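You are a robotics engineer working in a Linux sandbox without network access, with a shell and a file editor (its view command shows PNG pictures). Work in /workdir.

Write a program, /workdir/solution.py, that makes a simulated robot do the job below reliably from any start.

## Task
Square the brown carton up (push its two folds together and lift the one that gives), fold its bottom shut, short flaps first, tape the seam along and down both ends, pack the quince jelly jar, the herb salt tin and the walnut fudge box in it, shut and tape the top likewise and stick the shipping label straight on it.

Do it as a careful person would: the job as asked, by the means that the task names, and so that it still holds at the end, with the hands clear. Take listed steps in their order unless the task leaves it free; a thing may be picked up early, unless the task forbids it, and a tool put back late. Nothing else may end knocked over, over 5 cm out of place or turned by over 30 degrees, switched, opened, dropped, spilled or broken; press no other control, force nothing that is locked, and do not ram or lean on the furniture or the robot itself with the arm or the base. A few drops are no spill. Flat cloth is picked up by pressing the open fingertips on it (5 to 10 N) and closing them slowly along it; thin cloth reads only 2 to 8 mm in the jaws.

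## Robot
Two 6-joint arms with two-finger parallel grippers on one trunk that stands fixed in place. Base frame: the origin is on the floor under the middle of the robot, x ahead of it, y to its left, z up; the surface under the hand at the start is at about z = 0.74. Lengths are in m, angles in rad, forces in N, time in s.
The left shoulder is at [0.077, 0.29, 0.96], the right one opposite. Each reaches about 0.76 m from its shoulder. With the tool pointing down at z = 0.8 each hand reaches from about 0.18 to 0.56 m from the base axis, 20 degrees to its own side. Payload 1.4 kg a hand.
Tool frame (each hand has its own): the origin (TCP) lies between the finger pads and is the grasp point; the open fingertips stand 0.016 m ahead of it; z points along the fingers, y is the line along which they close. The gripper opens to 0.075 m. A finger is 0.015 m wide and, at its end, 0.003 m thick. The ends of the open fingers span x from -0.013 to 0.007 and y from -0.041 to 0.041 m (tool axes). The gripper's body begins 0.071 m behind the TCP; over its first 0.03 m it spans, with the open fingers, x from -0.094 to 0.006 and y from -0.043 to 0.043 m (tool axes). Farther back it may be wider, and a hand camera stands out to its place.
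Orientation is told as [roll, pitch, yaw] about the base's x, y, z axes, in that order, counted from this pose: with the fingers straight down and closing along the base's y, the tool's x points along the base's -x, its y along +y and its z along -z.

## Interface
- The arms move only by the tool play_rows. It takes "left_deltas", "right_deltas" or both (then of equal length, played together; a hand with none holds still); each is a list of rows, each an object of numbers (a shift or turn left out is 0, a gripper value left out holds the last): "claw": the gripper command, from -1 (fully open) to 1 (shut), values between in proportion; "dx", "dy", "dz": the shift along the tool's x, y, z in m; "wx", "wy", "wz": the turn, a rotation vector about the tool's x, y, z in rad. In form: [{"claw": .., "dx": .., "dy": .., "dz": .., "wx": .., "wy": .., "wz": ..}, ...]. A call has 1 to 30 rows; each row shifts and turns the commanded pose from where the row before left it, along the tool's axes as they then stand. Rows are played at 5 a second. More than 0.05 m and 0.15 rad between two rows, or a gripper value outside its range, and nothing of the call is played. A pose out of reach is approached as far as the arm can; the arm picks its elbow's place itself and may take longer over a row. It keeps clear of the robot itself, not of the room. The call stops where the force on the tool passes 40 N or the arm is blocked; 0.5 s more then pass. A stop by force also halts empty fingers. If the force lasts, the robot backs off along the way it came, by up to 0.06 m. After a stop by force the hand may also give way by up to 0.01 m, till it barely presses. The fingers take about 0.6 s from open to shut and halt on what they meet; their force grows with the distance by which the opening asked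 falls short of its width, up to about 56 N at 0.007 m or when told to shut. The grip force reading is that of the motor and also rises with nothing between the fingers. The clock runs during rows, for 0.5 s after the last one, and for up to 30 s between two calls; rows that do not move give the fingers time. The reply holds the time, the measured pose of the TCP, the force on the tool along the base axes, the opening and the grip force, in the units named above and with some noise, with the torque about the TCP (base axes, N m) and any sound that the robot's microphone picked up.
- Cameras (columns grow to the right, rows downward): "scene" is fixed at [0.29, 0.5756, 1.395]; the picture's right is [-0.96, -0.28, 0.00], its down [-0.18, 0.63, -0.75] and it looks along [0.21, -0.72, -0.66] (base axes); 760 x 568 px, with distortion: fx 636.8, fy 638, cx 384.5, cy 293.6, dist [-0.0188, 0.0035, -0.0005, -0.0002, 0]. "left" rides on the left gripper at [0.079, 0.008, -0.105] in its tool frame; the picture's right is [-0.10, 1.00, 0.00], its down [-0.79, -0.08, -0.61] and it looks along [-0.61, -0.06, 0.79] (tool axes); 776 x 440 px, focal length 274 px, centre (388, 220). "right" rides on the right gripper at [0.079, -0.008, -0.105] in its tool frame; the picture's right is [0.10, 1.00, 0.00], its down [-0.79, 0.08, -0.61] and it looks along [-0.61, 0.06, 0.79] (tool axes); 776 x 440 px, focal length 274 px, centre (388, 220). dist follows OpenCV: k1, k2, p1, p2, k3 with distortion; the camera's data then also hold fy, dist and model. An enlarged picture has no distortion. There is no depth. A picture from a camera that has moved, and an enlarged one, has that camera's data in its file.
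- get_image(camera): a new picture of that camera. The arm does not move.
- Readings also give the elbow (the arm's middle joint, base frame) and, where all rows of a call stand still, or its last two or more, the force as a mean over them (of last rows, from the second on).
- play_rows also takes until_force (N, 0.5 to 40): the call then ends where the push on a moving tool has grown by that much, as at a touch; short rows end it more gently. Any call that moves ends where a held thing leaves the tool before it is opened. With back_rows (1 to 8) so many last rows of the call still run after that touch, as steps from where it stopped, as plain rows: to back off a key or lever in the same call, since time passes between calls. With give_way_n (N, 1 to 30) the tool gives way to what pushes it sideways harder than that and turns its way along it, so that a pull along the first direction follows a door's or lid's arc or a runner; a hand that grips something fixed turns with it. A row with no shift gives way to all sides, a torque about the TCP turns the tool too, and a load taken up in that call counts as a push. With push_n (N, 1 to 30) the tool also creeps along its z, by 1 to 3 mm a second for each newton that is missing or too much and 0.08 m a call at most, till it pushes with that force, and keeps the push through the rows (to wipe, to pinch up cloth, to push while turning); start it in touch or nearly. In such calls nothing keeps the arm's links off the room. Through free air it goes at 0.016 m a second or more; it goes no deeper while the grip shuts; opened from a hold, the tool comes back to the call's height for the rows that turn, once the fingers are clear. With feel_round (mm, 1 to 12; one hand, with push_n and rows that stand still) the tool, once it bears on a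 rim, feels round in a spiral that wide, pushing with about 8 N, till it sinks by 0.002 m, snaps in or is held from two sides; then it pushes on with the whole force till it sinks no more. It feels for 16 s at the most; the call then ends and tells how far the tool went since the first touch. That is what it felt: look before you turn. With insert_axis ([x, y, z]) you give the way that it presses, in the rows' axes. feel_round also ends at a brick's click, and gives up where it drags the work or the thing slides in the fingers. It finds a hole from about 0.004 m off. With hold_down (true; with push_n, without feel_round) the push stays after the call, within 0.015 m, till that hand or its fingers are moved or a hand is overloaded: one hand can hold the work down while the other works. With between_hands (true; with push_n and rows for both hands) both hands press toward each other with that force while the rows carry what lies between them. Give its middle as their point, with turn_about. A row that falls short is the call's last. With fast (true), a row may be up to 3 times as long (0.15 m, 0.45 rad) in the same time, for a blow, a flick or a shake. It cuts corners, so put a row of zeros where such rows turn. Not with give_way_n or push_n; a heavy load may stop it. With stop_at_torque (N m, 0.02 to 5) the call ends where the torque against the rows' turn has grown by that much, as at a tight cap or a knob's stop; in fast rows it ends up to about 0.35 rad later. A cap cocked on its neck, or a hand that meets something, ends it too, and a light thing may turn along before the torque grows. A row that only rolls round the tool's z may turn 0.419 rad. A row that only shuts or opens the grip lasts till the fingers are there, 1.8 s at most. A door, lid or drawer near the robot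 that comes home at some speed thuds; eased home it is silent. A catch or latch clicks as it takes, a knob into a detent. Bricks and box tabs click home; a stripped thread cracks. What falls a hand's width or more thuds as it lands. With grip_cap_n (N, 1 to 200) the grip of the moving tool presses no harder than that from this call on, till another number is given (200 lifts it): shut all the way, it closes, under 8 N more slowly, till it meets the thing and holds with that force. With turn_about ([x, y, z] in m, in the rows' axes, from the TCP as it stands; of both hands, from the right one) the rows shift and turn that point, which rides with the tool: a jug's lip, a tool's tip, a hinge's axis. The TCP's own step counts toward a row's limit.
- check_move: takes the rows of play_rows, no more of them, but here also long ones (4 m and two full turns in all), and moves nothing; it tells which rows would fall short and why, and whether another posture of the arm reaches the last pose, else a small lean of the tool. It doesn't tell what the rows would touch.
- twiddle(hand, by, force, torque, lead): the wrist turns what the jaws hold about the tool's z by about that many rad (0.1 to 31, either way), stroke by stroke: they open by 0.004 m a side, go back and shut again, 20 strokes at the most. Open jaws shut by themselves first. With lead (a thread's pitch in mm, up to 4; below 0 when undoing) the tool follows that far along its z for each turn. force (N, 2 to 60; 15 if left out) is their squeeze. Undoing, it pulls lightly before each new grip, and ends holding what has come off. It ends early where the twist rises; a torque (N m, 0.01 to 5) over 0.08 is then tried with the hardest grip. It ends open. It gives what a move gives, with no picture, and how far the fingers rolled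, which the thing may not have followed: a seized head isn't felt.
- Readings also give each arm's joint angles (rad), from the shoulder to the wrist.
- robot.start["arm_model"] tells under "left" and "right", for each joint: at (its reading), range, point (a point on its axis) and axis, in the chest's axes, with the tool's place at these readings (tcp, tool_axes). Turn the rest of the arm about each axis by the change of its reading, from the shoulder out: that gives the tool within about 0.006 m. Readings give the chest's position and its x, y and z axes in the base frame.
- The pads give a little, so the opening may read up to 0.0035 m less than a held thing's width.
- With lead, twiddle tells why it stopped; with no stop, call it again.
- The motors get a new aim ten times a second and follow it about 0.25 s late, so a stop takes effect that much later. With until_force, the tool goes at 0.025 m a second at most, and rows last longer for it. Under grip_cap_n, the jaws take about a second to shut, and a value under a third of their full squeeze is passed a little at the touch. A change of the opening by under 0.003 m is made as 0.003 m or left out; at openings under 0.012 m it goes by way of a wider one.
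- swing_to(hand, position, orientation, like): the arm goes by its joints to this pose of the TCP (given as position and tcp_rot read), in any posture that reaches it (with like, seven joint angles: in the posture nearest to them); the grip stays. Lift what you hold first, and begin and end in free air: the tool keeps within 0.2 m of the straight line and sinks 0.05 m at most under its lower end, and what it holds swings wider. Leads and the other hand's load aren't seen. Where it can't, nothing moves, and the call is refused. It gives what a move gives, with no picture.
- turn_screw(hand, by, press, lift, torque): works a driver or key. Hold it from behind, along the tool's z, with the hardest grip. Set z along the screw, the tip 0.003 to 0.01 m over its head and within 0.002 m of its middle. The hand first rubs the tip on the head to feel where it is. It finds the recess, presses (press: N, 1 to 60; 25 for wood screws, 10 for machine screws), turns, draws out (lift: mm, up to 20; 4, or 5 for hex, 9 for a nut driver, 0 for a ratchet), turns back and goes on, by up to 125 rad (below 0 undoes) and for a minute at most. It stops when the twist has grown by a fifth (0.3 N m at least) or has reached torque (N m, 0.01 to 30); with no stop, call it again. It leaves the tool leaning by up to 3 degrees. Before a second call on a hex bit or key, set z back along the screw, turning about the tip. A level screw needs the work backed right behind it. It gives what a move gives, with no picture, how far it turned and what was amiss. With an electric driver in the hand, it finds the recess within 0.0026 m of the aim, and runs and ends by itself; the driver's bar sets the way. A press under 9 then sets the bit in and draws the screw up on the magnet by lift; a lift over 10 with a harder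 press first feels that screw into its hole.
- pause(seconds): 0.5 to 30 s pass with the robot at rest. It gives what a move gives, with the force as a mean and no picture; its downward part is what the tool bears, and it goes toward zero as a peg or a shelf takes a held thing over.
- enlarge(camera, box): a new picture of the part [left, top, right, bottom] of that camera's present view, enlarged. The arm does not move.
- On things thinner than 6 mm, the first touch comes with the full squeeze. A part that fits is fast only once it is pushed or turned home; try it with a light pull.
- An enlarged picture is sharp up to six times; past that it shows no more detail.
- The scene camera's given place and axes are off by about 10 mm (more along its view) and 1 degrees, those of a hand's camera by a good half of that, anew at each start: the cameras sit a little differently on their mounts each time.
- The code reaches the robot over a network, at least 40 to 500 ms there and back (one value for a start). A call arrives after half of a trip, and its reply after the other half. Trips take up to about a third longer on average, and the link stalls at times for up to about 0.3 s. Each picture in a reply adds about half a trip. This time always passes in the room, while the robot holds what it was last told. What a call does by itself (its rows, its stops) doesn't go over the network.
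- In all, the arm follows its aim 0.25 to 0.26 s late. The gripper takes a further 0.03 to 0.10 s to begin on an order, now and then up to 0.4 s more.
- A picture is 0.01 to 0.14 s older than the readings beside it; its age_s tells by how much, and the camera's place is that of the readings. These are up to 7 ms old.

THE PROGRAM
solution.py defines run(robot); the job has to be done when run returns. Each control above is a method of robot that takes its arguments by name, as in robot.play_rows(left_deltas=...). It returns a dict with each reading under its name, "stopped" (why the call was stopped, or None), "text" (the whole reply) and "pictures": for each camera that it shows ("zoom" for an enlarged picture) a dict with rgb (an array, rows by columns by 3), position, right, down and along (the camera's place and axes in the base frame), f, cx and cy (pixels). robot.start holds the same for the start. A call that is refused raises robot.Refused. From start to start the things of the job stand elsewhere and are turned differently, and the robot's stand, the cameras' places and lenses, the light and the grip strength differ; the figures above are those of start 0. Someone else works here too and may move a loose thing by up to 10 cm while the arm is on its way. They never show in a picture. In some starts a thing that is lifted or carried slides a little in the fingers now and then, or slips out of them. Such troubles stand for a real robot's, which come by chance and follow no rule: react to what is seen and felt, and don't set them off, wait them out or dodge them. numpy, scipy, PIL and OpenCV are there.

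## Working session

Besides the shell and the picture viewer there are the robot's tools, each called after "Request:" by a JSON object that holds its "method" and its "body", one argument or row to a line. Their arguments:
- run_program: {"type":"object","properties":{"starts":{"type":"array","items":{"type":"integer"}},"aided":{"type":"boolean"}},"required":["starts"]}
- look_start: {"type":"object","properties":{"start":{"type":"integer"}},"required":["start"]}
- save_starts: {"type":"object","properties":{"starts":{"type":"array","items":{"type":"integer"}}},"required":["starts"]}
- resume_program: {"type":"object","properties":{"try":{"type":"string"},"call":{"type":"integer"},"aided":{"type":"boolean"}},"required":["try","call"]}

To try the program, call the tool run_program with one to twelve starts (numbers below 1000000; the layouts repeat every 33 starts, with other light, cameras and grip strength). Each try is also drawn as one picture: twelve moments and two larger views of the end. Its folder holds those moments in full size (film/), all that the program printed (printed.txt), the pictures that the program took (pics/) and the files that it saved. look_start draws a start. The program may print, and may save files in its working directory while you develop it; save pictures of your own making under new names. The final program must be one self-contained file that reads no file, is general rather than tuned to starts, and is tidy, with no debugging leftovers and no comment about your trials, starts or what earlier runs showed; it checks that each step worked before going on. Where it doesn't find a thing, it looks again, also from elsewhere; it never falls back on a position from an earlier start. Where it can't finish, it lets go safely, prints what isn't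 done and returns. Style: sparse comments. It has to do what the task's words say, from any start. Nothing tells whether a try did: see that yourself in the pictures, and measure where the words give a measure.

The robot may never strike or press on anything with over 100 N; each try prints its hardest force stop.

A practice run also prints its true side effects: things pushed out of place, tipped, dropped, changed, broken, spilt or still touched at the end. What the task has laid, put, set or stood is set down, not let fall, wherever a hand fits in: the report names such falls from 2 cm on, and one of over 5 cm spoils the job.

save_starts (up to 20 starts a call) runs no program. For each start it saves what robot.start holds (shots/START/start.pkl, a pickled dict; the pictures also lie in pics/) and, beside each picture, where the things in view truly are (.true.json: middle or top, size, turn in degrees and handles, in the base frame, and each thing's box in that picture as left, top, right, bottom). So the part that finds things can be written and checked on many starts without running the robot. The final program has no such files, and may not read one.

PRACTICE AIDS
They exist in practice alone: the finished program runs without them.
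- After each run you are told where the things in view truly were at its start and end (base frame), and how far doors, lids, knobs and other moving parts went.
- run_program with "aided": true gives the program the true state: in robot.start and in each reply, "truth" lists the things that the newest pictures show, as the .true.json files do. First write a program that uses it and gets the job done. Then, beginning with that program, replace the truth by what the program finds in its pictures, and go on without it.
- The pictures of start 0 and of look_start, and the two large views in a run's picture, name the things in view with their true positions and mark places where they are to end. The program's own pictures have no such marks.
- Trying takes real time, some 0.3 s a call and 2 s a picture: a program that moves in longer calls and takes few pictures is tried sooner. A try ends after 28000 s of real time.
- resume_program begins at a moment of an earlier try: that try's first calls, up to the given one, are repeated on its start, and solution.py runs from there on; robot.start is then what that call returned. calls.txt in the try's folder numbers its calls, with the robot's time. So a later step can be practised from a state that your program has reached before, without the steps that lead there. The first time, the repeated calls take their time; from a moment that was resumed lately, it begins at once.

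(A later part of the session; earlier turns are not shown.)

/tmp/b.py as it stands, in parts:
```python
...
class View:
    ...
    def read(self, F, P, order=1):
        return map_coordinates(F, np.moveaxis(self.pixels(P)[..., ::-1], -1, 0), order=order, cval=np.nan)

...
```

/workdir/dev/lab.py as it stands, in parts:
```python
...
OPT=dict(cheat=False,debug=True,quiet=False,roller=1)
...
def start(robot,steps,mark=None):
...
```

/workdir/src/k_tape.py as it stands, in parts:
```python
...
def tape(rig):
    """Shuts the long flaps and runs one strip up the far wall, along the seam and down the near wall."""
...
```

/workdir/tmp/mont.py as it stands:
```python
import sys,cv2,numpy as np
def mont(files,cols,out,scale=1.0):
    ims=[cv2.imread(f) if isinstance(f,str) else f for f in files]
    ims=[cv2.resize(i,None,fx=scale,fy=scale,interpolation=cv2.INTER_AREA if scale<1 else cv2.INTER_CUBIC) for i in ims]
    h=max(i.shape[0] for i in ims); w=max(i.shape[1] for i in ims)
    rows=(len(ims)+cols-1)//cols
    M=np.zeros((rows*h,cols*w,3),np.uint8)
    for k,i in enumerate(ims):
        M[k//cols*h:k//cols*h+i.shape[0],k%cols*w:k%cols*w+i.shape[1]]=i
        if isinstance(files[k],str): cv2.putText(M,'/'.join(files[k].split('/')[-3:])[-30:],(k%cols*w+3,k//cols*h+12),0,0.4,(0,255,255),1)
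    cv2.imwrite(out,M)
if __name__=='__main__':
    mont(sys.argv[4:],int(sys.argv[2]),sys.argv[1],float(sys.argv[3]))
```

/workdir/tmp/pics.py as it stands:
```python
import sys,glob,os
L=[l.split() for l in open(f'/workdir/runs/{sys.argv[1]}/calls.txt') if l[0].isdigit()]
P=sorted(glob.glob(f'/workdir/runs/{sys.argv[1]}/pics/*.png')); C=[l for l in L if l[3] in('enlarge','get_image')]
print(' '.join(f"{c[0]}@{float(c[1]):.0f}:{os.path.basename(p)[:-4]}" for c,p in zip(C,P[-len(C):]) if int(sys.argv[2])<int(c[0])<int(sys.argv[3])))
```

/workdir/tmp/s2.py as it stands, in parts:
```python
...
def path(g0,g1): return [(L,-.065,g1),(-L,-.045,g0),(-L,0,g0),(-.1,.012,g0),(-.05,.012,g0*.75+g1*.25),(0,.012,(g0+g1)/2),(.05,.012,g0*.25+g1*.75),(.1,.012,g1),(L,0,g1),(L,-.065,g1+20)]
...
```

```bash
cd /workdir; grep -n "def slid" -A32 src/j_pack.py; grep -n "def gun_face" -A25 src/g_seeing.py; grep -n "ROLLER\|gun" src/d_things.py
```

```text
16:def slid(H, x):
17-    """A hold, changed in the three ways that the jaws leave free: along the tool's x and z, and about its y."""
18-    return H @ pose(ry(x[2]), [x[0], 0, x[1]])
19-
20-
21-def note_hold(arm, name, H):
22-    weight, centre = GRIPS[name][3:]
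23-    arm.carry(apply(inv(H), points_of(name)), weight, apply(inv(H), centre), (name, H))
24-
25-
26-def pick_up(rig, hand, name, holds, cost=0.0):
27-    """Takes a thing with the best of the holds and lifts it a little. Returns the hold as it came out."""
28-    arm, (width, jaws, squeeze, *_) = rig[hand], GRIPS[name]
29-    for _ in range(5):
30-        before = rig.places[name]
31-        roll = np.abs(arm.angles(before @ holds)[:, 5]) * 0.05
32-        H = holds[arm.select(f'take the {name}', holds, over(rig, name, before), hand_points(jaws), cost + roll)]
33-        rig.travel(**{hand: raised(before @ H, 0.065)}, jaws={hand: jaws})
34-        G = rig.see(name, hand)
35-        need(lies(G) == lies(before), f'the {name} has tipped over')
36-        if (np.array(gap(G, before)) > [0.02, 0.2]).any():
37-            continue
38-        rig.move(**{hand: [raised(G @ H, 0.045), G @ H]}, step=0.02)
39-        if arm.now()[2, 3] < arm.aim[2, 3] + 0.011:
40-            rig.settle(hand)
41-            rig.grip(hand, 0, grip_cap_n=squeeze)
42-        if abs(arm.width - width) < 0.006:
43-            off = inv(G @ H) @ arm.now()
44-            H = slid(H, [off[0, 3], off[2, 3], logr(off[:3, :3])[1]])
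45-            note_hold(arm, name, H)
46-            del rig.things[name]
47-            rig.move(**{hand: raised(G @ H, 0.03)}, step=0.02)
48-            return H
23:def gun_face(T):
24-    handle = box(T, [-.152, -.027, .014], [-.023, -.007, .044])
25-    return [([handle, disc(T @ shift([.037, .008, 0]), .0365, .053)], RED)]
26-
27-
28-def appearance(name):
29-    """The model of a loose thing, by its x, y and yaw."""
30-    def model(x):
31-        T = planar(*x) @ LYING.get(name, np.eye(4))
32-        if name == 'box':
33-            return [(list(solids_of(name, T).values()), PURPLE)]
34-        if name in ('jar', 'lying jar'):
35-            lid, body = cylinder(T, .0228, .06, .075), cylinder(T, .026, .004, .054)
36-            return [([lid, body], (.3, 1, 1)), ([lid if name in LYING else disc(T, .0228, .074)], GOLD)]
37-        if name == 'lying tin':
38-            lid, body = cylinder(T, .0265, .047, .06), cylinder(T, .0255, 0, .047)
39-            return [([body], (-2, 0, .3)), ([lid, body], (-2, 0, 1))]
40-        if name == 'tin':
41-            return [([disc(T, .0265, .059)], (0, 0, 1.3)), ([cylinder(T, .0255, 0, .04)], GREEN)]
42-        if name == 'gun':
43-            return gun_face(T)
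44-        return [([plate(T, -LABEL / 2, LABEL / 2, LABEL_HEIGHT)], LIGHT)]
45-    return model
46-
47-
48-SYMMETRY = {'box': np.pi, 'jar': 0, 'tin': 0, 'gun': 2 * np.pi, 'label': np.pi, **dict.fromkeys(LYING, 2 * np.pi)}
77:ROLLER = np.array([.1415, -.0505, .029])
87:    if name == 'gun':
89:                'roller': cylinder(T @ shift(ROLLER * [1, 1, 0]), .012, 0, .056),
101:    if name == 'gun':
102:        return np.vstack([rings([.037, .0075], .0545, (0, .029, .058), 16), rings(ROLLER, .012, (0, .029, .056), 8),
```

```bash
cd /workdir; sed -n 232,256p runs/104_start235/log.txt | cut -c1-120; python tmp/pics.py 104_start235 267 271;  python tmp/pics.py 104_start235 544 548; python tmp/pics.py 104_start235 590 604; python tmp/pics.py 104_start242 584 587; python - <<'E'
import re,glob
# first rip index per taping
for f in sorted(glob.glob('runs/09*/log.txt')+glob.glob('runs/10*/log.txt')+glob.glob('runs/089*/log.txt')):
    L=open(f).read().split('\n'); 
    for i,l in enumerate(L):
        if l.startswith('MARK ready'):
            n=int(l.split()[-1]); rips=[]
            for m in L[i+1:i+60]:
                if '(cut)' in m or 'HITCH' in m: break
                g=re.match(r'  TEXT (\d+) heard: .*rip',m)
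                if g: rips.append(int(g[1])-n)
            if not rips or rips[0]>4 or sum(r<15 for r in rips)<4: print(f.split('/')[1],l,rips, [x for x in L[i-2:i] if 'hold' in x][-1:])
E
```

```text
MARK ready1 call 708
   709 [-135.  -48.   84.    0.    0.] at [-134    2  -55] w 21.8 F [-4. -3. -5.] 
   710 [-120.5  -48.    84.     1.5    0. ] at [-120   -4  -49] w 21.8 F [-7. -4. -3.] 
   711 [-120.5  -48.    84.     5.5    0.5] at [-123   -5  -48] w 21.8 F [-11.  -3.  -4.] 
   712 [-120.5  -35.    84.     5.5    0.8] at [-123   -6  -32] w 21.8 F [-5.  0. -8.] 
   713 [-120.5  -24.    84.     5.5    0.7] at [-123   -7  -22] w 21.8 F [-6.  0. -8.] 
   714 [-120.5  -14.    84.     5.5    0.5] at [-123   -7  -13] w 21.8 F [-4.  0. -8.] 
   715 [-120.5  -14.    84.     1.5    0.5] at [-119   -6  -13] w 21.8 F [-0. -0. -7.] 
   716 [-118.5    6.    84.     1.5    0.3] at [-110   -3    5] w 21.8 F [ 1.  1. -7.] 
   717 [-110.     9.    83.     1.5   -0.5] at [-92  -6   9] w 21.8 F [-5. -6. -1.] 
   718 [-110.     8.4   82.     2.7   -5. ] at [-89  -8  11] w 21.8 F [-5. -3.  5.] 
   719 [-110.     9.    82.     1.    -0.5] at [-90  -6   8] w 21.8 F [-1. -0. -4.] 
   720 [-97.  13.  80.   1.   0.] at [-84  -4   9] w 21.8 F [-4. -5. -2.] 
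   721 [-97.   12.   80.    0.5  -6. ] at [-87  -6  11] w 21.8 F [-3. -2.  4.] 
   722 [-70.   12.   74.    0.5  -6. ] at [-71  -4  11] w 21.8 F [-3. -3.  3.] 
  low l hold the carton: m=-0.00 z=[ 0.29 -0.27 -0.92]
     p=[ 541 -112  864] z=[ 0.29 -0.27 -0.92] q=[0.64 1.26 0.46 1.03 1.53 2.06] m=-0.00 carton ('front', 'bottom') 16
     p=[ 541 -112  864] z=[ 0.29 -0.27 -0.92] q=[0.64 1.26 0.46 1.03 1.53 2.06] m=-0.00 roll -25
     p=[ 541 -112  864] z=[ 0.29 -0.27 -0.92] q=[0.64 1.26 0.46 1.03 1.53 2.06] m=-0.00 told right arm 12 -46
     p=[ 541 -112  864] z=[ 0.29 -0.27 -0.92] q=[0.64 1.26 0.46 1.03 1.53 2.06] m=-0.00 told right arm 14 -49
     p=[ 541 -112  864] z=[ 0.29 -0.27 -0.92] q=[0.64 1.26 0.46 1.03 1.53 2.06] m=-0.00 told right arm 6 -36
     p=[ 541 -112  864] z=[ 0.29 -0.27 -0.92] q=[0.64 1.26 0.46 1.03 1.53 2.06] m=-0.00 told right arm 4 -28
     p=[ 541 -112  864] z=[ 0.29 -0.27 -0.92] q=[0.64 1.26 0.46 1.03 1.53 2.06] m=-0.00 told right arm 10 -30
[722 1155s] HITCH the left hand finds no way to hold the carton
[723 1155s] (HITCH the left hand finds no way to hold the carton) [ 528 -202  795] yaw=125 up=-1.00 wall=91.2 bb=90 fb=9


593@950:630_scene 595@955:632_scene 602@970:639_right 603@971:640_zoom

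098_start204 MARK ready0 call 258 [] ['[248 389s] hold_shut [ 481 -138  866] yaw=125 up=-1.00 wall=89.5 bb=24 fb=44 lb=87 rb=87 | err=[-1.8  0.3  0.1] rot=[-0.   0.   0.9] wall-1.0 bb+66 fb+46 slr:0.59/2.4 ']
098_start204 MARK ready0 call 317 [] ['[304 484s] hold_shut [ 595 -102  866] yaw=126 up=-1.00 wall=89.7 bb=25 fb=44 lb=86 rb=87 | err=[1.5 1.5 0.1] rot=[-0.   0.   0.9] wall-0.9 bb+65 fb+46 slr:0.52/2.5 slrr:0.55/2.2 ']
098_start204 MARK ready0 call 400 [] ['[386 617s] hold_shut [ 410 -190  867] yaw=137 up=-1.00 wall=88.6 bb=27 fb=31 lb=87 rb=88 | err=[-3.5 -0.9 -0. ] rot=[0.1 0.  1.7] wall-2.7 fb+59 bb+63 slr:0.66/1.8 ']
100_start220 MARK ready1 call 522 [5, 7, 11, 19, 27, 34, 52, 54, 58] ['[509 976s] hold_shut? [ 483 -203  795] yaw=131 up=-1.00 wall=91.0 bb=90 fb=90 lb=90 rb=90 | err=[ 2.7  0.4 -0.3] rot=[0.  0.  0.7] wall+0.4  slr:0.69/1.9 ']
100_start220 MARK ready1 call 653 [5, 7, 9, 19, 27, 34, 36, 38, 52, 56] []
101_start230 MARK ready0 call 230 [] ['[217 381s] hold_shut? [ 433 -172  866] yaw=134 up=-1.00 wall=87.9 bb=90 fb=90 lb=90 rb=90 | err=[ 0.  -0.8  0.1] rot=[-0.   0.   0.1] wall+0.2  slr:0.70/1.9 ']
104_start235 MARK ready1 call 549 [] ['  hold 548 [-5  0 -5] [-7.5 -0.7  1.3] 0.87 w 21.8 21.8 roller [ 7  0 -3]']
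104_start235 MARK ready1 call 708 [] ['  hold 707 [ 0  0 -3] [-1.3 -0.8  1. ] 0.88 w 21.8 21.8 roller [ 2  0 -4]']
104_start236 MARK ready1 call 641 [3, 13, 20, 21, 22, 29, 30, 32] ['  hold 640 [ 0  0 -1] [-1.5  0.8  0.1] 0.91 w 21.9 21.9 roller [1 0 1]']
104_start236 MARK ready1 call 742 [14, 20, 21, 22, 30] ['  hold 741 [ 1  0 -1] [-2.3  0.7 -0.1] 0.91 w 21.9 21.9 roller [2 0 2]']
104_start242 MARK ready1 call 588 [32] ['  hold 587 [-4  0 -3] [-5.2 -0.6 -0.4] 0.69 w 21.7 21.7 roller [5 0 3]']
```

```bash
cd /workdir; cat > solution.py <<'E'
import sys; sys.path.insert(0,'/workdir/dev')
from lab import *
import lab
def once(rig):
    try: tape(rig)
    except Failed as e: print('FAILED',e)
def run(robot):
    OPT['roller']=2
    start(robot,[once],'104_start235/mark_s7')
E
```

```text
(no output)
```

Request:
{"method": "resume_program", "body": {
  "try": "104_start235",
  "call": 525,
  "aided": true
}}

```text
start 235: the program ran to its end; ended at 1019 s after 129 calls; force stops 0; side effects: none; picture: runs/105_start235/film.png
truly, at the start (base frame, m): brown carton middle [0.491, -0.227, 0.742], turned -78.0 degrees; quince jelly jar middle [0.43, -0.026, 0.777], turned -83.0 degrees; brown carton inside top [0.445, -0.237, 0.816], turned -78.0 degrees; herb salt tin middle [0.452, 0.089, 0.77], turned -75.0 degrees; walnut fudge box middle [0.325, -0.05, 0.758], turned 148.0 degrees; shipping label middle [0.554, -0.035, 0.815], turned -88.0 degrees; brown carton left bottom flap middle [0.4, -0.213, 0.748], turned to 0.0 degrees (shut 90.0, open 0.0); brown carton front bottom flap middle [0.403, -0.246, 0.742], turned to 0.0 degrees (shut 90.0, open 0.0); brown carton back bottom flap middle [0.433, -0.387, 0.751], turned to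 0.0 degrees (shut 90.0, open 0.0); brown carton left wall middle [0.484, -0.195, 0.748], turned to 2.0 degrees (shut 90.0, open 0.0); brown carton back wall middle [0.521, -0.369, 0.751], turned to 178.0 degrees (shut 90.0, open 0.0); brown carton left top flap middle [0.569, -0.177, 0.748], turned to 0.0 degrees (shut 90.0, open 0.0); brown carton front top flap middle [0.579, -0.208, 0.742], turned to 0.0 degrees (shut 90.0, open 0.0); red tape gun middle [0.452, -0.558, 0.769], turned -2.0 degrees; brown carton back top flap middle [0.609, -0.35, 0.751], turned to 0.0 degrees (shut 90.0, open 0.0); label stand middle [0.584, -0.034, 0.777], turned -88.0 degrees
truly, at the end (base frame, m): brown carton middle [0.455, -0.276, 0.795], turned 134.0 degrees; quince jelly jar middle [0.476, -0.249, 0.781], turned 175.0 degrees; walnut fudge box middle [0.53, -0.202, 0.765], turned -48.0 degrees; shipping label middle [0.554, -0.035, 0.815], turned -88.0 degrees; red tape gun middle [0.366, -0.701, 0.769], turned 9.0 degrees
truly, parts that move: brown carton left bottom flap turns from 90 (shut) to 0 (open) degrees: 0 at the start, 0 to 137.4 on the way, 89.7 at the end; brown carton front bottom flap turns from 90 (shut) to 0 (open) degrees: 0 at the start, -15 to 90.3 on the way, 90 at the end; brown carton back bottom flap turns from 90 (shut) to 0 (open) degrees: 0 at the start, -19.2 to 90.3 on the way, 90 at the end; brown carton left wall turns from 90 (shut) to 0 (open) degrees: 2 at the start, 2 to 135 on the way, 88.9 at the end; brown carton back wall turns from 90 (shut) to 0 (open) degrees: 178 at the start, 45 to 178 on the way, 91.1 at the end; brown carton left top flap turns from 90 (shut) to 0 (open) degrees: 0 at the start, -1 to 141.3 on the way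, 87.9 at the end; brown carton front top flap turns from 90 (shut) to 0 (open) degrees: 0 at the start, 0 to 90.3 on the way, 53.1 at the end; brown carton back top flap turns from 90 (shut) to 0 (open) degrees: 0 at the start, -0.8 to 90.3 on the way, 52.8 at the end
```

```bash
cd /workdir; cut -c1-170 runs/105_start235/log.txt | head -50; ls runs/105_start235/pics | head -60 | tr '\n' ' '
```

```text
[529 857s] hold_shut? [ 486 -200  795] yaw=133 up=-1.00 wall=91.1 bb=45 fb=44 lb=87 rb=87 | err=[ 1.2 -0.5 -0.2] rot=[ 0.   0.  -0.1] wall-0.2  slr:0.65/1.6 
[535 866s] (pressed) [ 486 -200  795] yaw=133 up=-1.00 wall=91.1 bb=90 fb=90 lb=90 rb=90 l:[41  3  4] e=[2 4 4] r:[122 220 221] e=[ 0  4 -4]
[538 866s] hold_shut? [ 486 -200  795] yaw=133 up=-1.00 wall=91.1 bb=90 fb=90 lb=90 rb=90 | err=[ 1.5 -1.2 -0.3] rot=[-0.   0.  -0.1] wall+0.3  slr:0.70/1.7 
[540 874s] pick_up gun at [ 353 -700] moved [ 0 -1] err [-0.8 -1.8] 0.5 tilt 0 1
  hold 547 [ 0  0 -6] [-4.6  0.6  0.4] 0.86 w 21.8 21.8 roller [4 0 1]
  hold 553 [-5  0 -5] [-7.3 -0.7  1.3] 0.88 w 21.8 21.8 roller [ 7  0 -3]
MARK ready1 call 554
   556 [-135.  -48.   84.    0.    0.] at [-132    3  -50] w 21.8 F [-5. -2. -4.] true [-132  -16  -46] slip [-1.  6. -0.] tilt 96 lid [2 0 0]
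   558 [-120.5  -48.    84.     1.5    0. ] at [-120    1  -48] w 21.8 F [-7. -2. -3.] true [-121  -17  -45] slip [-1.  6.  0.] tilt 96 lid [2 0 0]
   560 [-120.5  -48.    84.     5.5    0.5] at [-124    0  -46] w 21.8 F [-11.  -1.  -4.] true [-122  -17  -45] slip [-1.  6. -0.] tilt 96 lid [2 0 0]
   562 [-120.5  -35.    84.     5.5    0.8] at [-124   -2  -30] w 21.8 F [-5.  1. -8.] true [-120  -19  -27] slip [-1.  6. -1.] tilt 97 lid [2 0 0]
   564 [-120.5  -24.    84.     5.5    0.7] at [-123   -2  -19] w 21.8 F [-6.  0. -6.] true [-120  -19  -17] slip [-1.  6. -1.] tilt 96 lid [2 0 0]
   566 [-120.5  -14.    84.     5.5    0.5] at [-124   -2  -10] w 21.8 F [-6. -0. -7.] true [-120  -19   -8] slip [-1.  6. -1.] tilt 97 lid [2 0 0]
   568 [-120.5  -14.    84.     1.5    0.5] at [-119   -2   -9] w 21.8 F [ 0.  1. -8.] true [-123  -19   -4] slip [-1.  6.  1.] tilt 97 lid [2 0 0]
   570 [-118.5    6.    84.     1.5    0.3] at [-108    1    8] w 21.8 F [ 0. -0. -7.] true [-107  -16   12] slip [-1.  6.  0.] tilt 96 lid [2 0 0]
   572 [-110.     9.    83.     1.5   -0.5] at [-90   0  10] w 21.8 F [-6. -3. -1.] true [-90 -19  13] slip [-1.  6.  0.] tilt 96 lid [2 0 0]
   574 [-110.     8.4   82.     2.7   -5. ] at [-84  -2  12] w 21.8 F [-5. -2.  3.] true [-81 -17  13] slip [-1.  5. -1.] tilt 96 lid [2 0 0]
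   576 [-110.     9.    82.     1.    -0.5] at [-85   0   9] w 21.8 F [ 0.  1. -4.] true [-85 -18  13] slip [-1.  6.  0.] tilt 96 lid [2 0 0]
   578 [-97.  13.  80.   1.   0.] at [-83  -1  12] w 21.8 F [-5. -3. -2.] true [-84 -18  17] slip [-1.  6.  0.] tilt 96 lid [2 0 0]
   580 [-97.   12.   80.    0.5  -6. ] at [-85   0  12] w 21.8 F [-4. -1.  2.] true [-86 -16  12] slip [-1.  6.  0.] tilt 96 lid [2 0 0]
   582 [-70.   12.   74.    0.5  -6. ] at [-71   1  11] w 21.8 F [-3. -2.  4.] true [-72 -15  13] slip [-1.  6.  0.] tilt 96 lid [2 0 0]
   589 [ 0.  12.  56.   0.5 -6. ] at [ 3 -2 11] w 21.8 F [-1. -3.  2.] true [  3 -20  13] slip [-1.  6.  0.] tilt 96 lid [2 0 0]
   591 [50.  12.  48.   0.5 -6. ] at [49 -3 13] w 21.8 F [0. 0. 5.] true [ 49 -19  13] slip [-1.  5.  0.] tilt 95 lid [2 0 0]
   593 [98.  12.  43.   0.5 -6. ] at [95 -1 13] w 21.8 F [-1.  2.  2.] true [ 97 -19  13] slip [-1.  5.  0.] tilt 94 lid [2 0 0]
   595 [100.   12.   42.    0.5  -2. ] at [101  -2  11] w 21.8 F [-1. -0.  1.] true [103 -22  12] slip [-1.  6.  0.] tilt 95 lid [2 0 0]
   597 [110.    8.4  42.    0.   -1.5] at [116  -3   2] w 21.8 F [-1.  2. -4.] true [120 -23   2] slip [-1.  6. -0.] tilt 95 lid [2 0 0]
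   599 [110.    8.4  42.   -1.8  -5. ] at [119   6 -10] w 21.8 F [-0.  1. -2.] true [120 -14 -12] slip [-1.  6.  0.] tilt 93 lid [2 1 0]
   601 [111.   9.  41.   0.  -1.] at [120   1  -2] w 21.8 F [-0. -1. -2.] true [119 -23   2] slip [-1.  6.  1.] tilt 94 lid [2 1 0]
   603 [121.5   3.   39.    0.   -0.3] at [125  -1  -2] w 21.8 F [-0. -1. -1.] true [124 -23   2] slip [-1.  6.  1.] tilt 95 lid [2 1 0]
   605 [120.5 -13.   35.   -1.   -0.3] at [121   3 -17] w 21.8 F [ 1. -1. -1.] true [121 -17 -15] slip [-1.  5.  1.] tilt 94 lid [2 1 0]
   607 [120.5 -13.   35.   -5.5  -0.6] at [103  13  -3] w 21.8 F [ 2. -1. -2.] true [119  -4  -1] slip [-1.  5.  1.] tilt 93 lid [-17   2   0]
  TEXT 608 heard: rip
   609 [120.5 -23.   31.   -5.5  -0.8] at [ 92  29 -15] w 21.8 F [ 2. -1. -2.] true [120   9 -15] slip [-1.  5.  1.] tilt 90 lid [-28   3   0]
   611 [120.5 -33.   30.   -5.5  -0.8] at [ 92  27 -23] w 21.8 F [ 1.  0. -1.] true [121  10 -25] slip [-1.  5.  1.] tilt 90 lid [-28   3   0]
   613 [120.5 -43.   30.   -5.5  -0.8] at [ 92  29 -31] w 21.8 F [ 1. -1. -1.] true [120  12 -33] slip [-1.  4.  1.] tilt 90 lid [-28   3   0]
   615 [120.5 -46.   38.   -4.5  -0.3] at [ 92  23 -33] w 21.8 F [ 1. -2. -5.] true [121   5 -35] slip [-1.  5.  0.] tilt 92 lid [-28   3   0]
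   617 [120.5 -46.   44.   -4.5  -0.3] at [ 93  19 -35] w 21.8 F [ 2.  1. -7.] true [122   0 -34] slip [-1.  5.  0.] tilt 93 lid [-28   3   0]
   619 [120.5 -46.   50.   -4.5  -0.3] at [ 94  15 -35] w 21.8 F [ 2.  1. -7.] true [120  -7 -32] slip [-1.  6.  1.] tilt 94 lid [-28   3   0]
  TEXT 620 heard: snap
   621 [120.5 -46.   56.   -4.5  -0.3] at [ 94   5 -29] w 21.8 F [ 3. -1. -6.] true [121 -15 -24] slip [-1.  5.  0.] tilt 96 lid [-28   2   0]
   623 [120.5 -46.   56.    0.    0. ] at [116   1 -41] w 21.8 F [-0.  0. -6.] true [149 -24 -37] slip [-1.  7. -0.] tilt 96 lid [-28   2   0]
   625 [145.5 -46.   56.    0.    0. ] at [147  -1 -47] w 21.8 F [-2.  4. -5.] true [178 -23 -44] slip [-1.  6.  0.] tilt 96 lid [-28   2   0]
[626 957s] (cut) [ 505 -224  795] yaw=132 up=-1.00 wall=91.1 bb=53 fb=53 lb=88 rb=88 l:[100 -78 -39] e=[ 11 -17 -39] r:[179   1 -41] e=[ 2 -1 -1]
[629 961s] (lifted) [ 502 -226  795] yaw=134 up=-1.00 wall=91.1 bb=53 fb=53 lb=88 rb=88 l:[105 -78  20] e=[ 7  3 -8] r:[178  -7 -41] e=[1 0 0]
[631 967s] (left gone) [ 502 -226  795] yaw=134 up=-1.00 wall=91.1 bb=53 fb=53 lb=88 rb=88 l:[ 541 -138  266] e=[1 3 1] r:[178  -8 -40] e=[ 1 -1  1]
[638 984s] put_down gun at [ 361 -704] moved [ 8 -4] err [-0.4 -1.1] 0.7 tilt 0 1
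[643 992s] taped [ 502 -226  795] yaw=134 up=-1.00 wall=91.1 bb=53 fb=53 lb=88 rb=88 | err=[ 0.4  0.  -0.3] rot=[-0.   0.  -0.2] wall+0.0 bb+37 fb+37 sl:0.47/2.3 slr:0.55
  tape slrrr 0.11904761904761904
FAILED the tape does not run all the way
573_right.json 573_right.png 575_zoom.json 575_zoom.png 576_left.json 576_left.png 577_right.json 577_right.png 583_scene.json 583_scene.png 584_zoom.json 584_zoom.png 585_left.json 585_left.png 586_right.json 586_right.png 588_right.json 588_right.png 595_right.json 595_right.png 601_right.json 601_right.png 604_scene.json 604_scene.png 606_scene.json 606_scene.png 608_scene.json 608_scene.png 610_scene.json 610_scene.png 612_scene.json 612_scene.png 614_scene.json 614_scene.png 616_scene.json 616_scene.png 618_scene.json 618_scene.png 620_scene.json 620_scene.png 622_scene.json 622_scene.png 624_scene.json 624_scene.png 626_scene.json 626_scene.png 628_scene.json 628_scene.png 630_scene.json 630_scene.png 637_scene.json 637_scene.png 639_scene.json 639_scene.png 641_scene.json 641_scene.png 643_scene.json 643_scene.png 645_scene.json 645_scene.png 
```

```bash
cd /workdir; python tmp/mont.py tmp/m.png 2 1.0 runs/105_start235/pics/595_right.png runs/105_start235/pics/601_right.png runs/105_start235/pics/604_scene.png runs/105_start235/pics/586_right.png; sed -n '/^class View/,$p' src/e_camera.py
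```

```text
class View:
    """A picture as logarithms (red over green, green over blue, lightness), without what the robot hides."""

    def __init__(self, camera, data, T, blockers):
        self.camera, self.T, self.rgb = camera, T, data['rgb']
        self.f, self.centre = data['f'], np.array([data['cx'], data['cy']]) - 0.5
        height, width = self.rgb.shape[:2]
        rows, columns = grid(np.arange(1.5, height, 4), np.arange(1.5, width, 4))
        hidden = pierces(blockers, self.eye, self.rays(np.c_[columns, rows]) @ T[:3, :3].T)
        hidden = cv2.dilate(hidden.reshape(len(set(rows)), -1).astype(np.uint8), np.ones((3, 3)))
        self.free = cv2.resize(hidden, (width, height), interpolation=cv2.INTER_NEAREST) == 0
        red, green, blue = np.log(cv2.GaussianBlur(self.rgb.astype(np.float32), (0, 0), 0.6) + 4).transpose(2, 0, 1)
        self.colour = np.dstack([red - green, green - blue, (red + green + blue) / 3])
        self.colour[~self.free] = np.nan

    @property
    def eye(self):
        return self.T[:3, 3]

    def rays(self, pixels):
        return np.c_[(pixels - self.centre) / self.f, np.ones(len(pixels))]

    def pixels(self, P):
        Y = (P - self.eye) @ self.T[:3, :3]
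        return np.where(Y[..., 2:] > 0.02, Y[..., :2] / np.maximum(Y[..., 2:], 0.02) * self.f + self.centre, -99)

    def pixel_size(self, P):
        return np.linalg.norm(P - self.eye, axis=-1) / self.f

    def tinted(self, tint, blur=0.0):
        F = self.colour @ np.float32(tint)
        if blur > 0.8:
            weight = cv2.GaussianBlur(self.free.astype(np.float32), (0, 0), blur)
            F = np.where(self.free, cv2.GaussianBlur(np.nan_to_num(F), (0, 0), blur) / (weight + 1e-6), np.nan)
        return F

    def read(self, F, P, order=1):
        return map_coordinates(F, np.moveaxis(self.pixels(P)[..., ::-1], -1, 0), order=order, cval=np.nan)

    def edges(self, solids, tint, reach):
        """Outline points in view, their ways out, solids, and how far out the tint drops (nan where it doesn't)."""
        P, side, owner = outline(solids, self.eye, 0.006)
        if not len(P):
            return P, side, owner, np.zeros(0)
        half = np.maximum(reach / 5, 1.6 * self.pixel_size(P))[:, None, None]
        F = self.tinted(tint, 0.35 * np.median(half[:, 0, 0] / self.pixel_size(P)))
        across = np.linspace(-reach, reach, 25)
        line = P[:, None] + across[:, None] * side[:, None]
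        along = unit(np.cross(side, P - self.eye))[:, None] * 0.0015
        drop = sum(self.read(F, line + k * along - half * side[:, None]) -
                   self.read(F, line + k * along + half * side[:, None]) for k in (-1, 0, 1)) / 3
        seen = np.isfinite(drop[:, 9:16]).all(1)
        drop = drop[seen]
        k = np.clip(np.nan_to_num(np.minimum(drop, 1 + drop / 9) * (1 - 0.4 * (across / reach) ** 2)).argmax(1), 3, 21)
        near = np.take_along_axis(drop, k[:, None] + np.arange(-3, 4), 1)
        peak = np.nan_to_num(near).argmax(1)
        a, b, c = np.take_along_axis(near, np.clip(peak, 1, 5)[:, None] + np.arange(-1, 2), 1).T
        offset = across[k + peak - 3] + (a - c) / np.minimum(a - 2 * b + c, -1e-9) * reach / 24
        return P[seen], side[seen], owner[seen], np.where((b > 0.35) & (b >= a) & (b >= c), offset, np.nan)


def scan(views, model, guesses, radius, step):
    """The best of the guesses (x, y, ...), each shifted all over a disc, and how much of its outline is there.

    model(guess) lists the parts of a thing, each as its solids and the tint under which they stand out.
    """
    dx, dy = grid(*[np.arange(-round(radius / step), round(radius / step) + 1) * step] * 2)
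    shifts = np.c_[dx, dy, 0 * dx][np.hypot(dx, dy) <= radius + 1e-6]
    middle = np.r_[guesses[0][:2], TABLE]
    maps = [[view.tinted(tint, 0.35 * step / view.pixel_size(middle)) for view in views]
            for _, tint in model(guesses[0])]
    best = (-1, guesses[0])
    for x in guesses:
        found, seen = 0, 25
        for (solids, _), pictures in zip(model(x), maps):
            for view, F in zip(views, pictures):
                P, side, _ = (part[::1 + len(part) // 40] for part in outline(solids, view.eye, 0.008))
                inner, outer = (view.read(F, P + s * step * side + shifts[:, None], 0) for s in (-0.9, 0.9))
                drop = np.clip(inner - outer, -0.5, 1) - 0.6 * np.clip(np.abs(inner - outer) - 3, 0, 1)
                found, seen = found + np.nansum(drop, 1), seen + np.isfinite(drop).sum(1)
        k = np.argmax(found / seen)
        if (found / seen)[k] > best[0]:
            best = ((found / seen)[k], np.r_[x[:2] + shifts[k, :2], x[2:]])
    return best[1], best[0]


def fit(views, model, x, spread, reaches=(.012, .008, .004, .003)):
    """Fits a model's outline to the views. Returns its numbers, the share of outline found, and their errors."""
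    x, first, prior = np.array(x, float), np.array(x, float), np.array(spread) ** -2.0
    for reach in reaches:
        slopes, offsets, weights = [], [], []
        for (solids, tint), *others in zip(model(x), *(model(x + d) for d in np.eye(len(x)) * 1e-5)):
            moves = [inv(np.array([s[0] for s in other])) @ np.array([s[0] for s in solids]) for other, _ in others]
            for view in views:
                P, side, owner, offset = view.edges(solids, tint, reach)
                slopes.append(np.array([((M[owner, :3, :3] @ P[..., None])[..., 0] + M[owner, :3, 3] - P) * side
                                        for M in moves]).sum(-1).T / 1e-5)
                offsets.append(offset)
                weights.append(np.full(len(P), 0.0012 ** -2 * 8 / (30 + len(P))))
        J, offset, weight = np.vstack(slopes), np.concatenate(offsets), np.concatenate(weights)
        weight, offset = np.where(np.isfinite(offset), weight, 0), np.nan_to_num(offset, nan=1.0)
        step = np.zeros(len(x))
        for _ in range(6):
            w = weight / (1 + ((offset - J @ step) / (reach / 3 + 0.0005)) ** 2) ** 2
            H = J.T @ (J * w[:, None]) + np.diag(prior)
            step = np.linalg.solve(H, J.T @ (w * offset) + prior * (first - x))
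        x = x + step
    share = (np.abs(offset - J @ step) < 0.0025).sum() / (len(offset) + 5)
    return x, share, np.sqrt(np.diag(np.linalg.inv(H)))


def view_pose(rig, hand, target, direction, distance, spread=24):
    """A free pose from which the hand's camera sees the target, beside the fingers, along about that direction."""
    arm = rig[hand]
    sight = axes(direction, [.3, .5, .1])
    sights, cost = variants(sight, (sight[:, 0], spread), (sight[:, 1], spread), weight=0.6)
    sights, cost = sights[::3], cost[::3]
    u, v, roll = grid((-.5, 0, .5), (-.45, -.25), rad(np.arange(0, 360, 20)))
    inside = rz(roll) @ np.array([axes([a, b, 1], EX).T for a, b in zip(u, v)])
    cameras = pose(sights[:, None] @ inside, (target - sights[:, :, 2] * distance)[:, None])
    options = cameras.reshape(-1, 4, 4) @ inv(arm.mount @ arm.lens)
    cost = (cost[:, None] + abs(u) * 0.2).ravel()
    cost += 0.05 * np.abs(arm.angles(options) - arm.angles(arm.aim)).max(1) + 9 * (options[:, 0, 3] < 0.23)
    points = np.vstack([hand_points(OPEN), arm.load])
    return options[arm.select('look', options, [(np.eye(4), rig.solids(hand))], points, cost, 0.03)]
```

View /workdir/tmp/m.png

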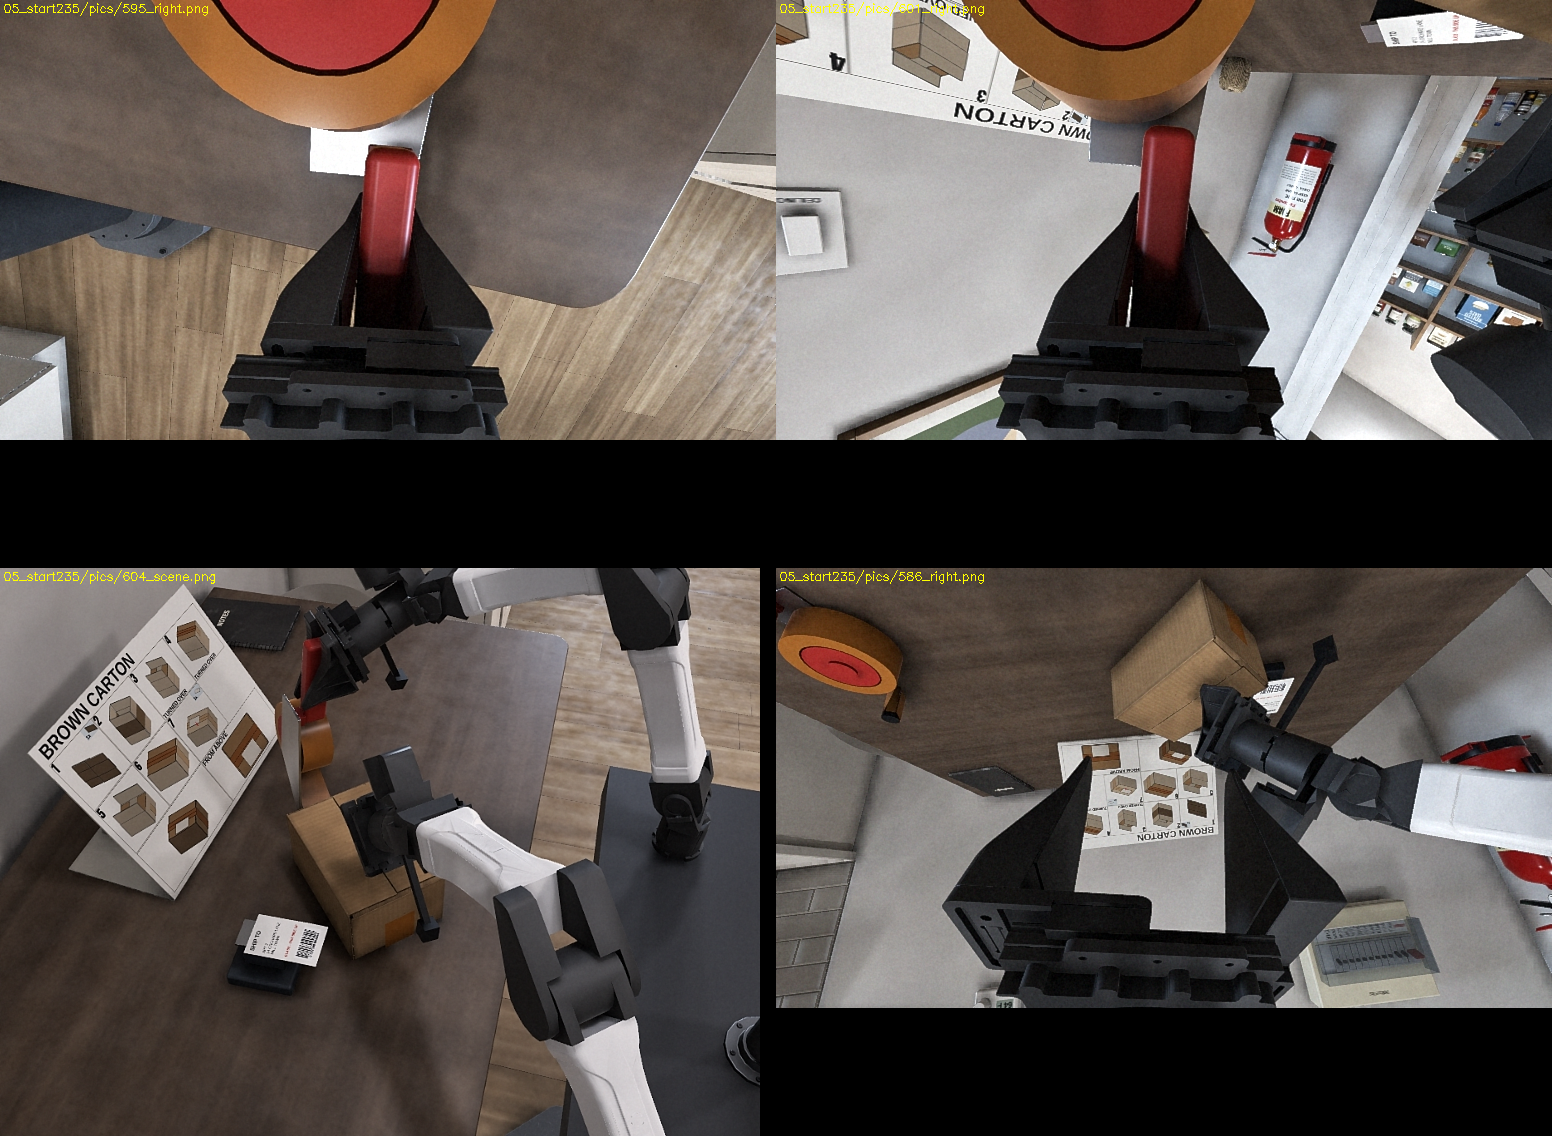

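```bash
cd /workdir; sed -n 1,27p src/g_seeing.py; sed -n 72,112p src/d_things.py; grep -n "def debug_hold" -A2 dev/lab.py | cut -c200-420; sed -n 1,/^class\ View/p src/e_camera.py; ls runs/105_start235/*.pkl; grep -n "GRIPS = " -A6 src/j_pack.py
```

```text
# ---------------------------------------------------------------- seeing the things

# Weights on a view's colours under which each kind of surface stands out from the table by about 1.
CARDBOARD, LIT_CARDBOARD = (1, 4.4, .6), (0, 1.5, 1.2)
PURPLE, GOLD, GREEN, RED, LIGHT = (0, -1.5, 0), (-.5, 1.5, 1), (-2.5, .3, 0), (1, -1, 0), (0, -.5, 1)
FLAT = rad(2)


def plate(T, lo, hi, z):
    return box(T, [*lo, z - 1e-4], [*hi, z])


def disc(T, radius, z):
    return cylinder(T, radius, z - 1e-4, z)


def flat_carton(x):
    panels = Carton(planar(*x), FLAT).panels()
    return [([plate(T, lo[:2], hi[:2], lo[2]) for name, T, lo, hi in panels if np.ravel(name)[0] in ('left', 'back')],
             LIT_CARDBOARD)]


def gun_face(T):
    handle = box(T, [-.152, -.027, .014], [-.023, -.007, .044])
    return [([handle, disc(T @ shift([.037, .008, 0]), .0365, .053)], RED)]


    return c.but(shift([x, y, TABLE + (LID if upright else CREASE['front'] + FLAP)] - c.middle()) @ c.frame)


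GOODS = {'box': (.11, .05, .036), 'jar': (.054, .054, .075), 'tin': (.052, .052, .06)}
LYING = {f'lying {name}': pose(ry(np.pi / 2), [-GOODS[name][2] / 2, 0, GOODS[name][0] / 2]) for name in ('jar', 'tin')}
ROLLER = np.array([.1415, -.0505, .029])
LABEL, LABEL_HEIGHT = np.array([0.1, 0.064]), 0.075


def lies(T):
    return T[2, 2] < 0.5


def solids_of(name, T):
    """The solids of a loose thing that stands at T; those of the label are its stand's."""
    if name == 'gun':
        return {'roll': cylinder(T @ shift([.037, .0075, 0]), .0545, 0, .058),
                'roller': cylinder(T @ shift(ROLLER * [1, 1, 0]), .012, 0, .056),
                'blade': box(T, [.09, -.045, 0], [.135, -.022, .056]),
                'handle': box(T, [-.1535, -.028, .014], [-.03, -.006, .044])}
    if name == 'label':
        return {'post': box(T, [-.004, -.024, 0], [.07, .024, .074]),
                'plate': box(T, [-.022, -.021, .068], [.065, .021, .074]),
                'foot': box(T, [-.0225, -.045, 0], [.0825, .045, .017])}
    x, y, z = GOODS[name]
    return {'': box(T, [-x / 2, -y / 2, 0], [x / 2, y / 2, z]) if name == 'box' else cylinder(T, x / 2, 0, z)}


def points_of(name):
    if name == 'gun':
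        return np.vstack([rings([.037, .0075], .0545, (0, .029, .058), 16), rings(ROLLER, .012, (0, .029, .056), 8),
                          shell([-.1535, -.028, .014], [-.03, -.006, .044], .025)])
    x, y, z = GOODS[name]
    return shell([-x / 2, -y / 2, 0], [x / 2, y / 2, z], .02) if name == 'box' else rings([0, 0], x / 2, (0, z / 2, z))

ER)); pickle.dump((view,T,H),open(f'hold_{s.n:03}.pkl','wb'))

# ---------------------------------------------------------------- pictures

def camera_pose(data):
    u, _, v = np.linalg.svd(np.c_[data['right'], data['down'], data['along']])
    return pose(u @ v, data['position'])


def polygon(solid):
    _, half, radius = solid
    if not radius:
        return half[:2] * [[1, 1], [-1, 1], [-1, -1], [1, -1]]
    return rings([0, 0], radius + half[0], [0], 24)[:, :2]


def pierces(solids, eye, rays):
    """Which of the rays from the eye meet a solid."""
    hit = np.zeros(len(rays), bool)
    for solid in solids:
        frame, half, _ = solid
        corners = polygon(solid)
        outward = unit(np.cross(np.c_[np.roll(corners, -1, 0) - corners, np.zeros(len(corners))], EZ))
        normals = np.vstack([outward, EZ, -EZ])
        room = np.r_[(outward[:, :2] * corners).sum(1), half[2], half[2]] - normals @ apply(frame, eye)
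        slope = normals @ frame[:3, :3] @ rays.T
        t = room[:, None] / np.where(slope == 0, 1e-12, slope)
        hit |= np.where(slope < 0, t, 0).max(0) < np.where(slope >= 0, t, np.inf).min(0)
    return hit


def outline(solids, eye, spacing):
    """Points on the solids' joint outline as the eye sees it, the way out at each, and the solid it belongs to."""
    points, directions, owners = [], [], []
    for k, solid in enumerate(solids):
        flat = polygon(solid)
        low, high = (apply(inv(solid[0]), np.c_[flat, np.full(len(flat), s * solid[1][2])]) for s in (-1, 1))
        starts = np.vstack([low, high, low])
        spans = np.vstack([np.roll(low, -1, 0), np.roll(high, -1, 0), high]) - starts
        counts = np.round(np.linalg.norm(spans, axis=1) / spacing + 0.25 * bool(solid[2])).astype(int)
        edge = np.repeat(np.arange(len(counts)), counts)
        part = (np.arange(len(edge)) - (np.cumsum(counts) - counts)[edge] + 0.5) / counts[edge]
        points.append(starts[edge] + spans[edge] * part[:, None])
        directions.append(spans[edge])
        owners.append(np.full(len(edge), k))
    P = np.vstack(points)
    side = unit(np.cross(np.vstack(directions), P - eye))
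    one, other = (pierces(solids, eye, P + s * 1e-4 * side - eye) for s in (1, -1))
    keep = one != other
    return P[keep], np.where(one[:, None], -side, side)[keep], np.concatenate(owners)[keep]


class View:
runs/105_start235/fit_529.pkl
runs/105_start235/fit_538.pkl
runs/105_start235/fit_643.pkl
runs/105_start235/hold_547.pkl
runs/105_start235/hold_553.pkl
runs/105_start235/joints.pkl
runs/105_start235/mark_ready1.pkl
runs/105_start235/see_540.pkl
runs/105_start235/see_638.pkl
runs/105_start235/tape_654_21_-100.pkl
4:GRIPS = {'box': (.05, OPEN, 12, 1.2, (0, 0, .018)), 'jar': (.054, OPEN, 25, 2.2, (0, 0, .037)),
5-         'tin': (.052, OPEN, 20, 1.2, (0, 0, .03)), 'gun': (.022, .055, 200, 4.5, (.02, 0, .029))}
6-# For each good: its place on the carton's floor, its lean toward the middle, the tool's pitch, and the grip's place.
7-STOWAGE = {'box': ((0, -.038), -20, -5, .01), 'jar': ((0, .034), 12, 5, .007), 'tin': ((.067, .03), 12, 0, .007)}
8-FLOOR = 2 * CARD + 0.0005
9-SPARE = np.c_[tuple(grid(np.arange(.27, .55, .02), np.arange(0, .42, .02)))]
10-
```

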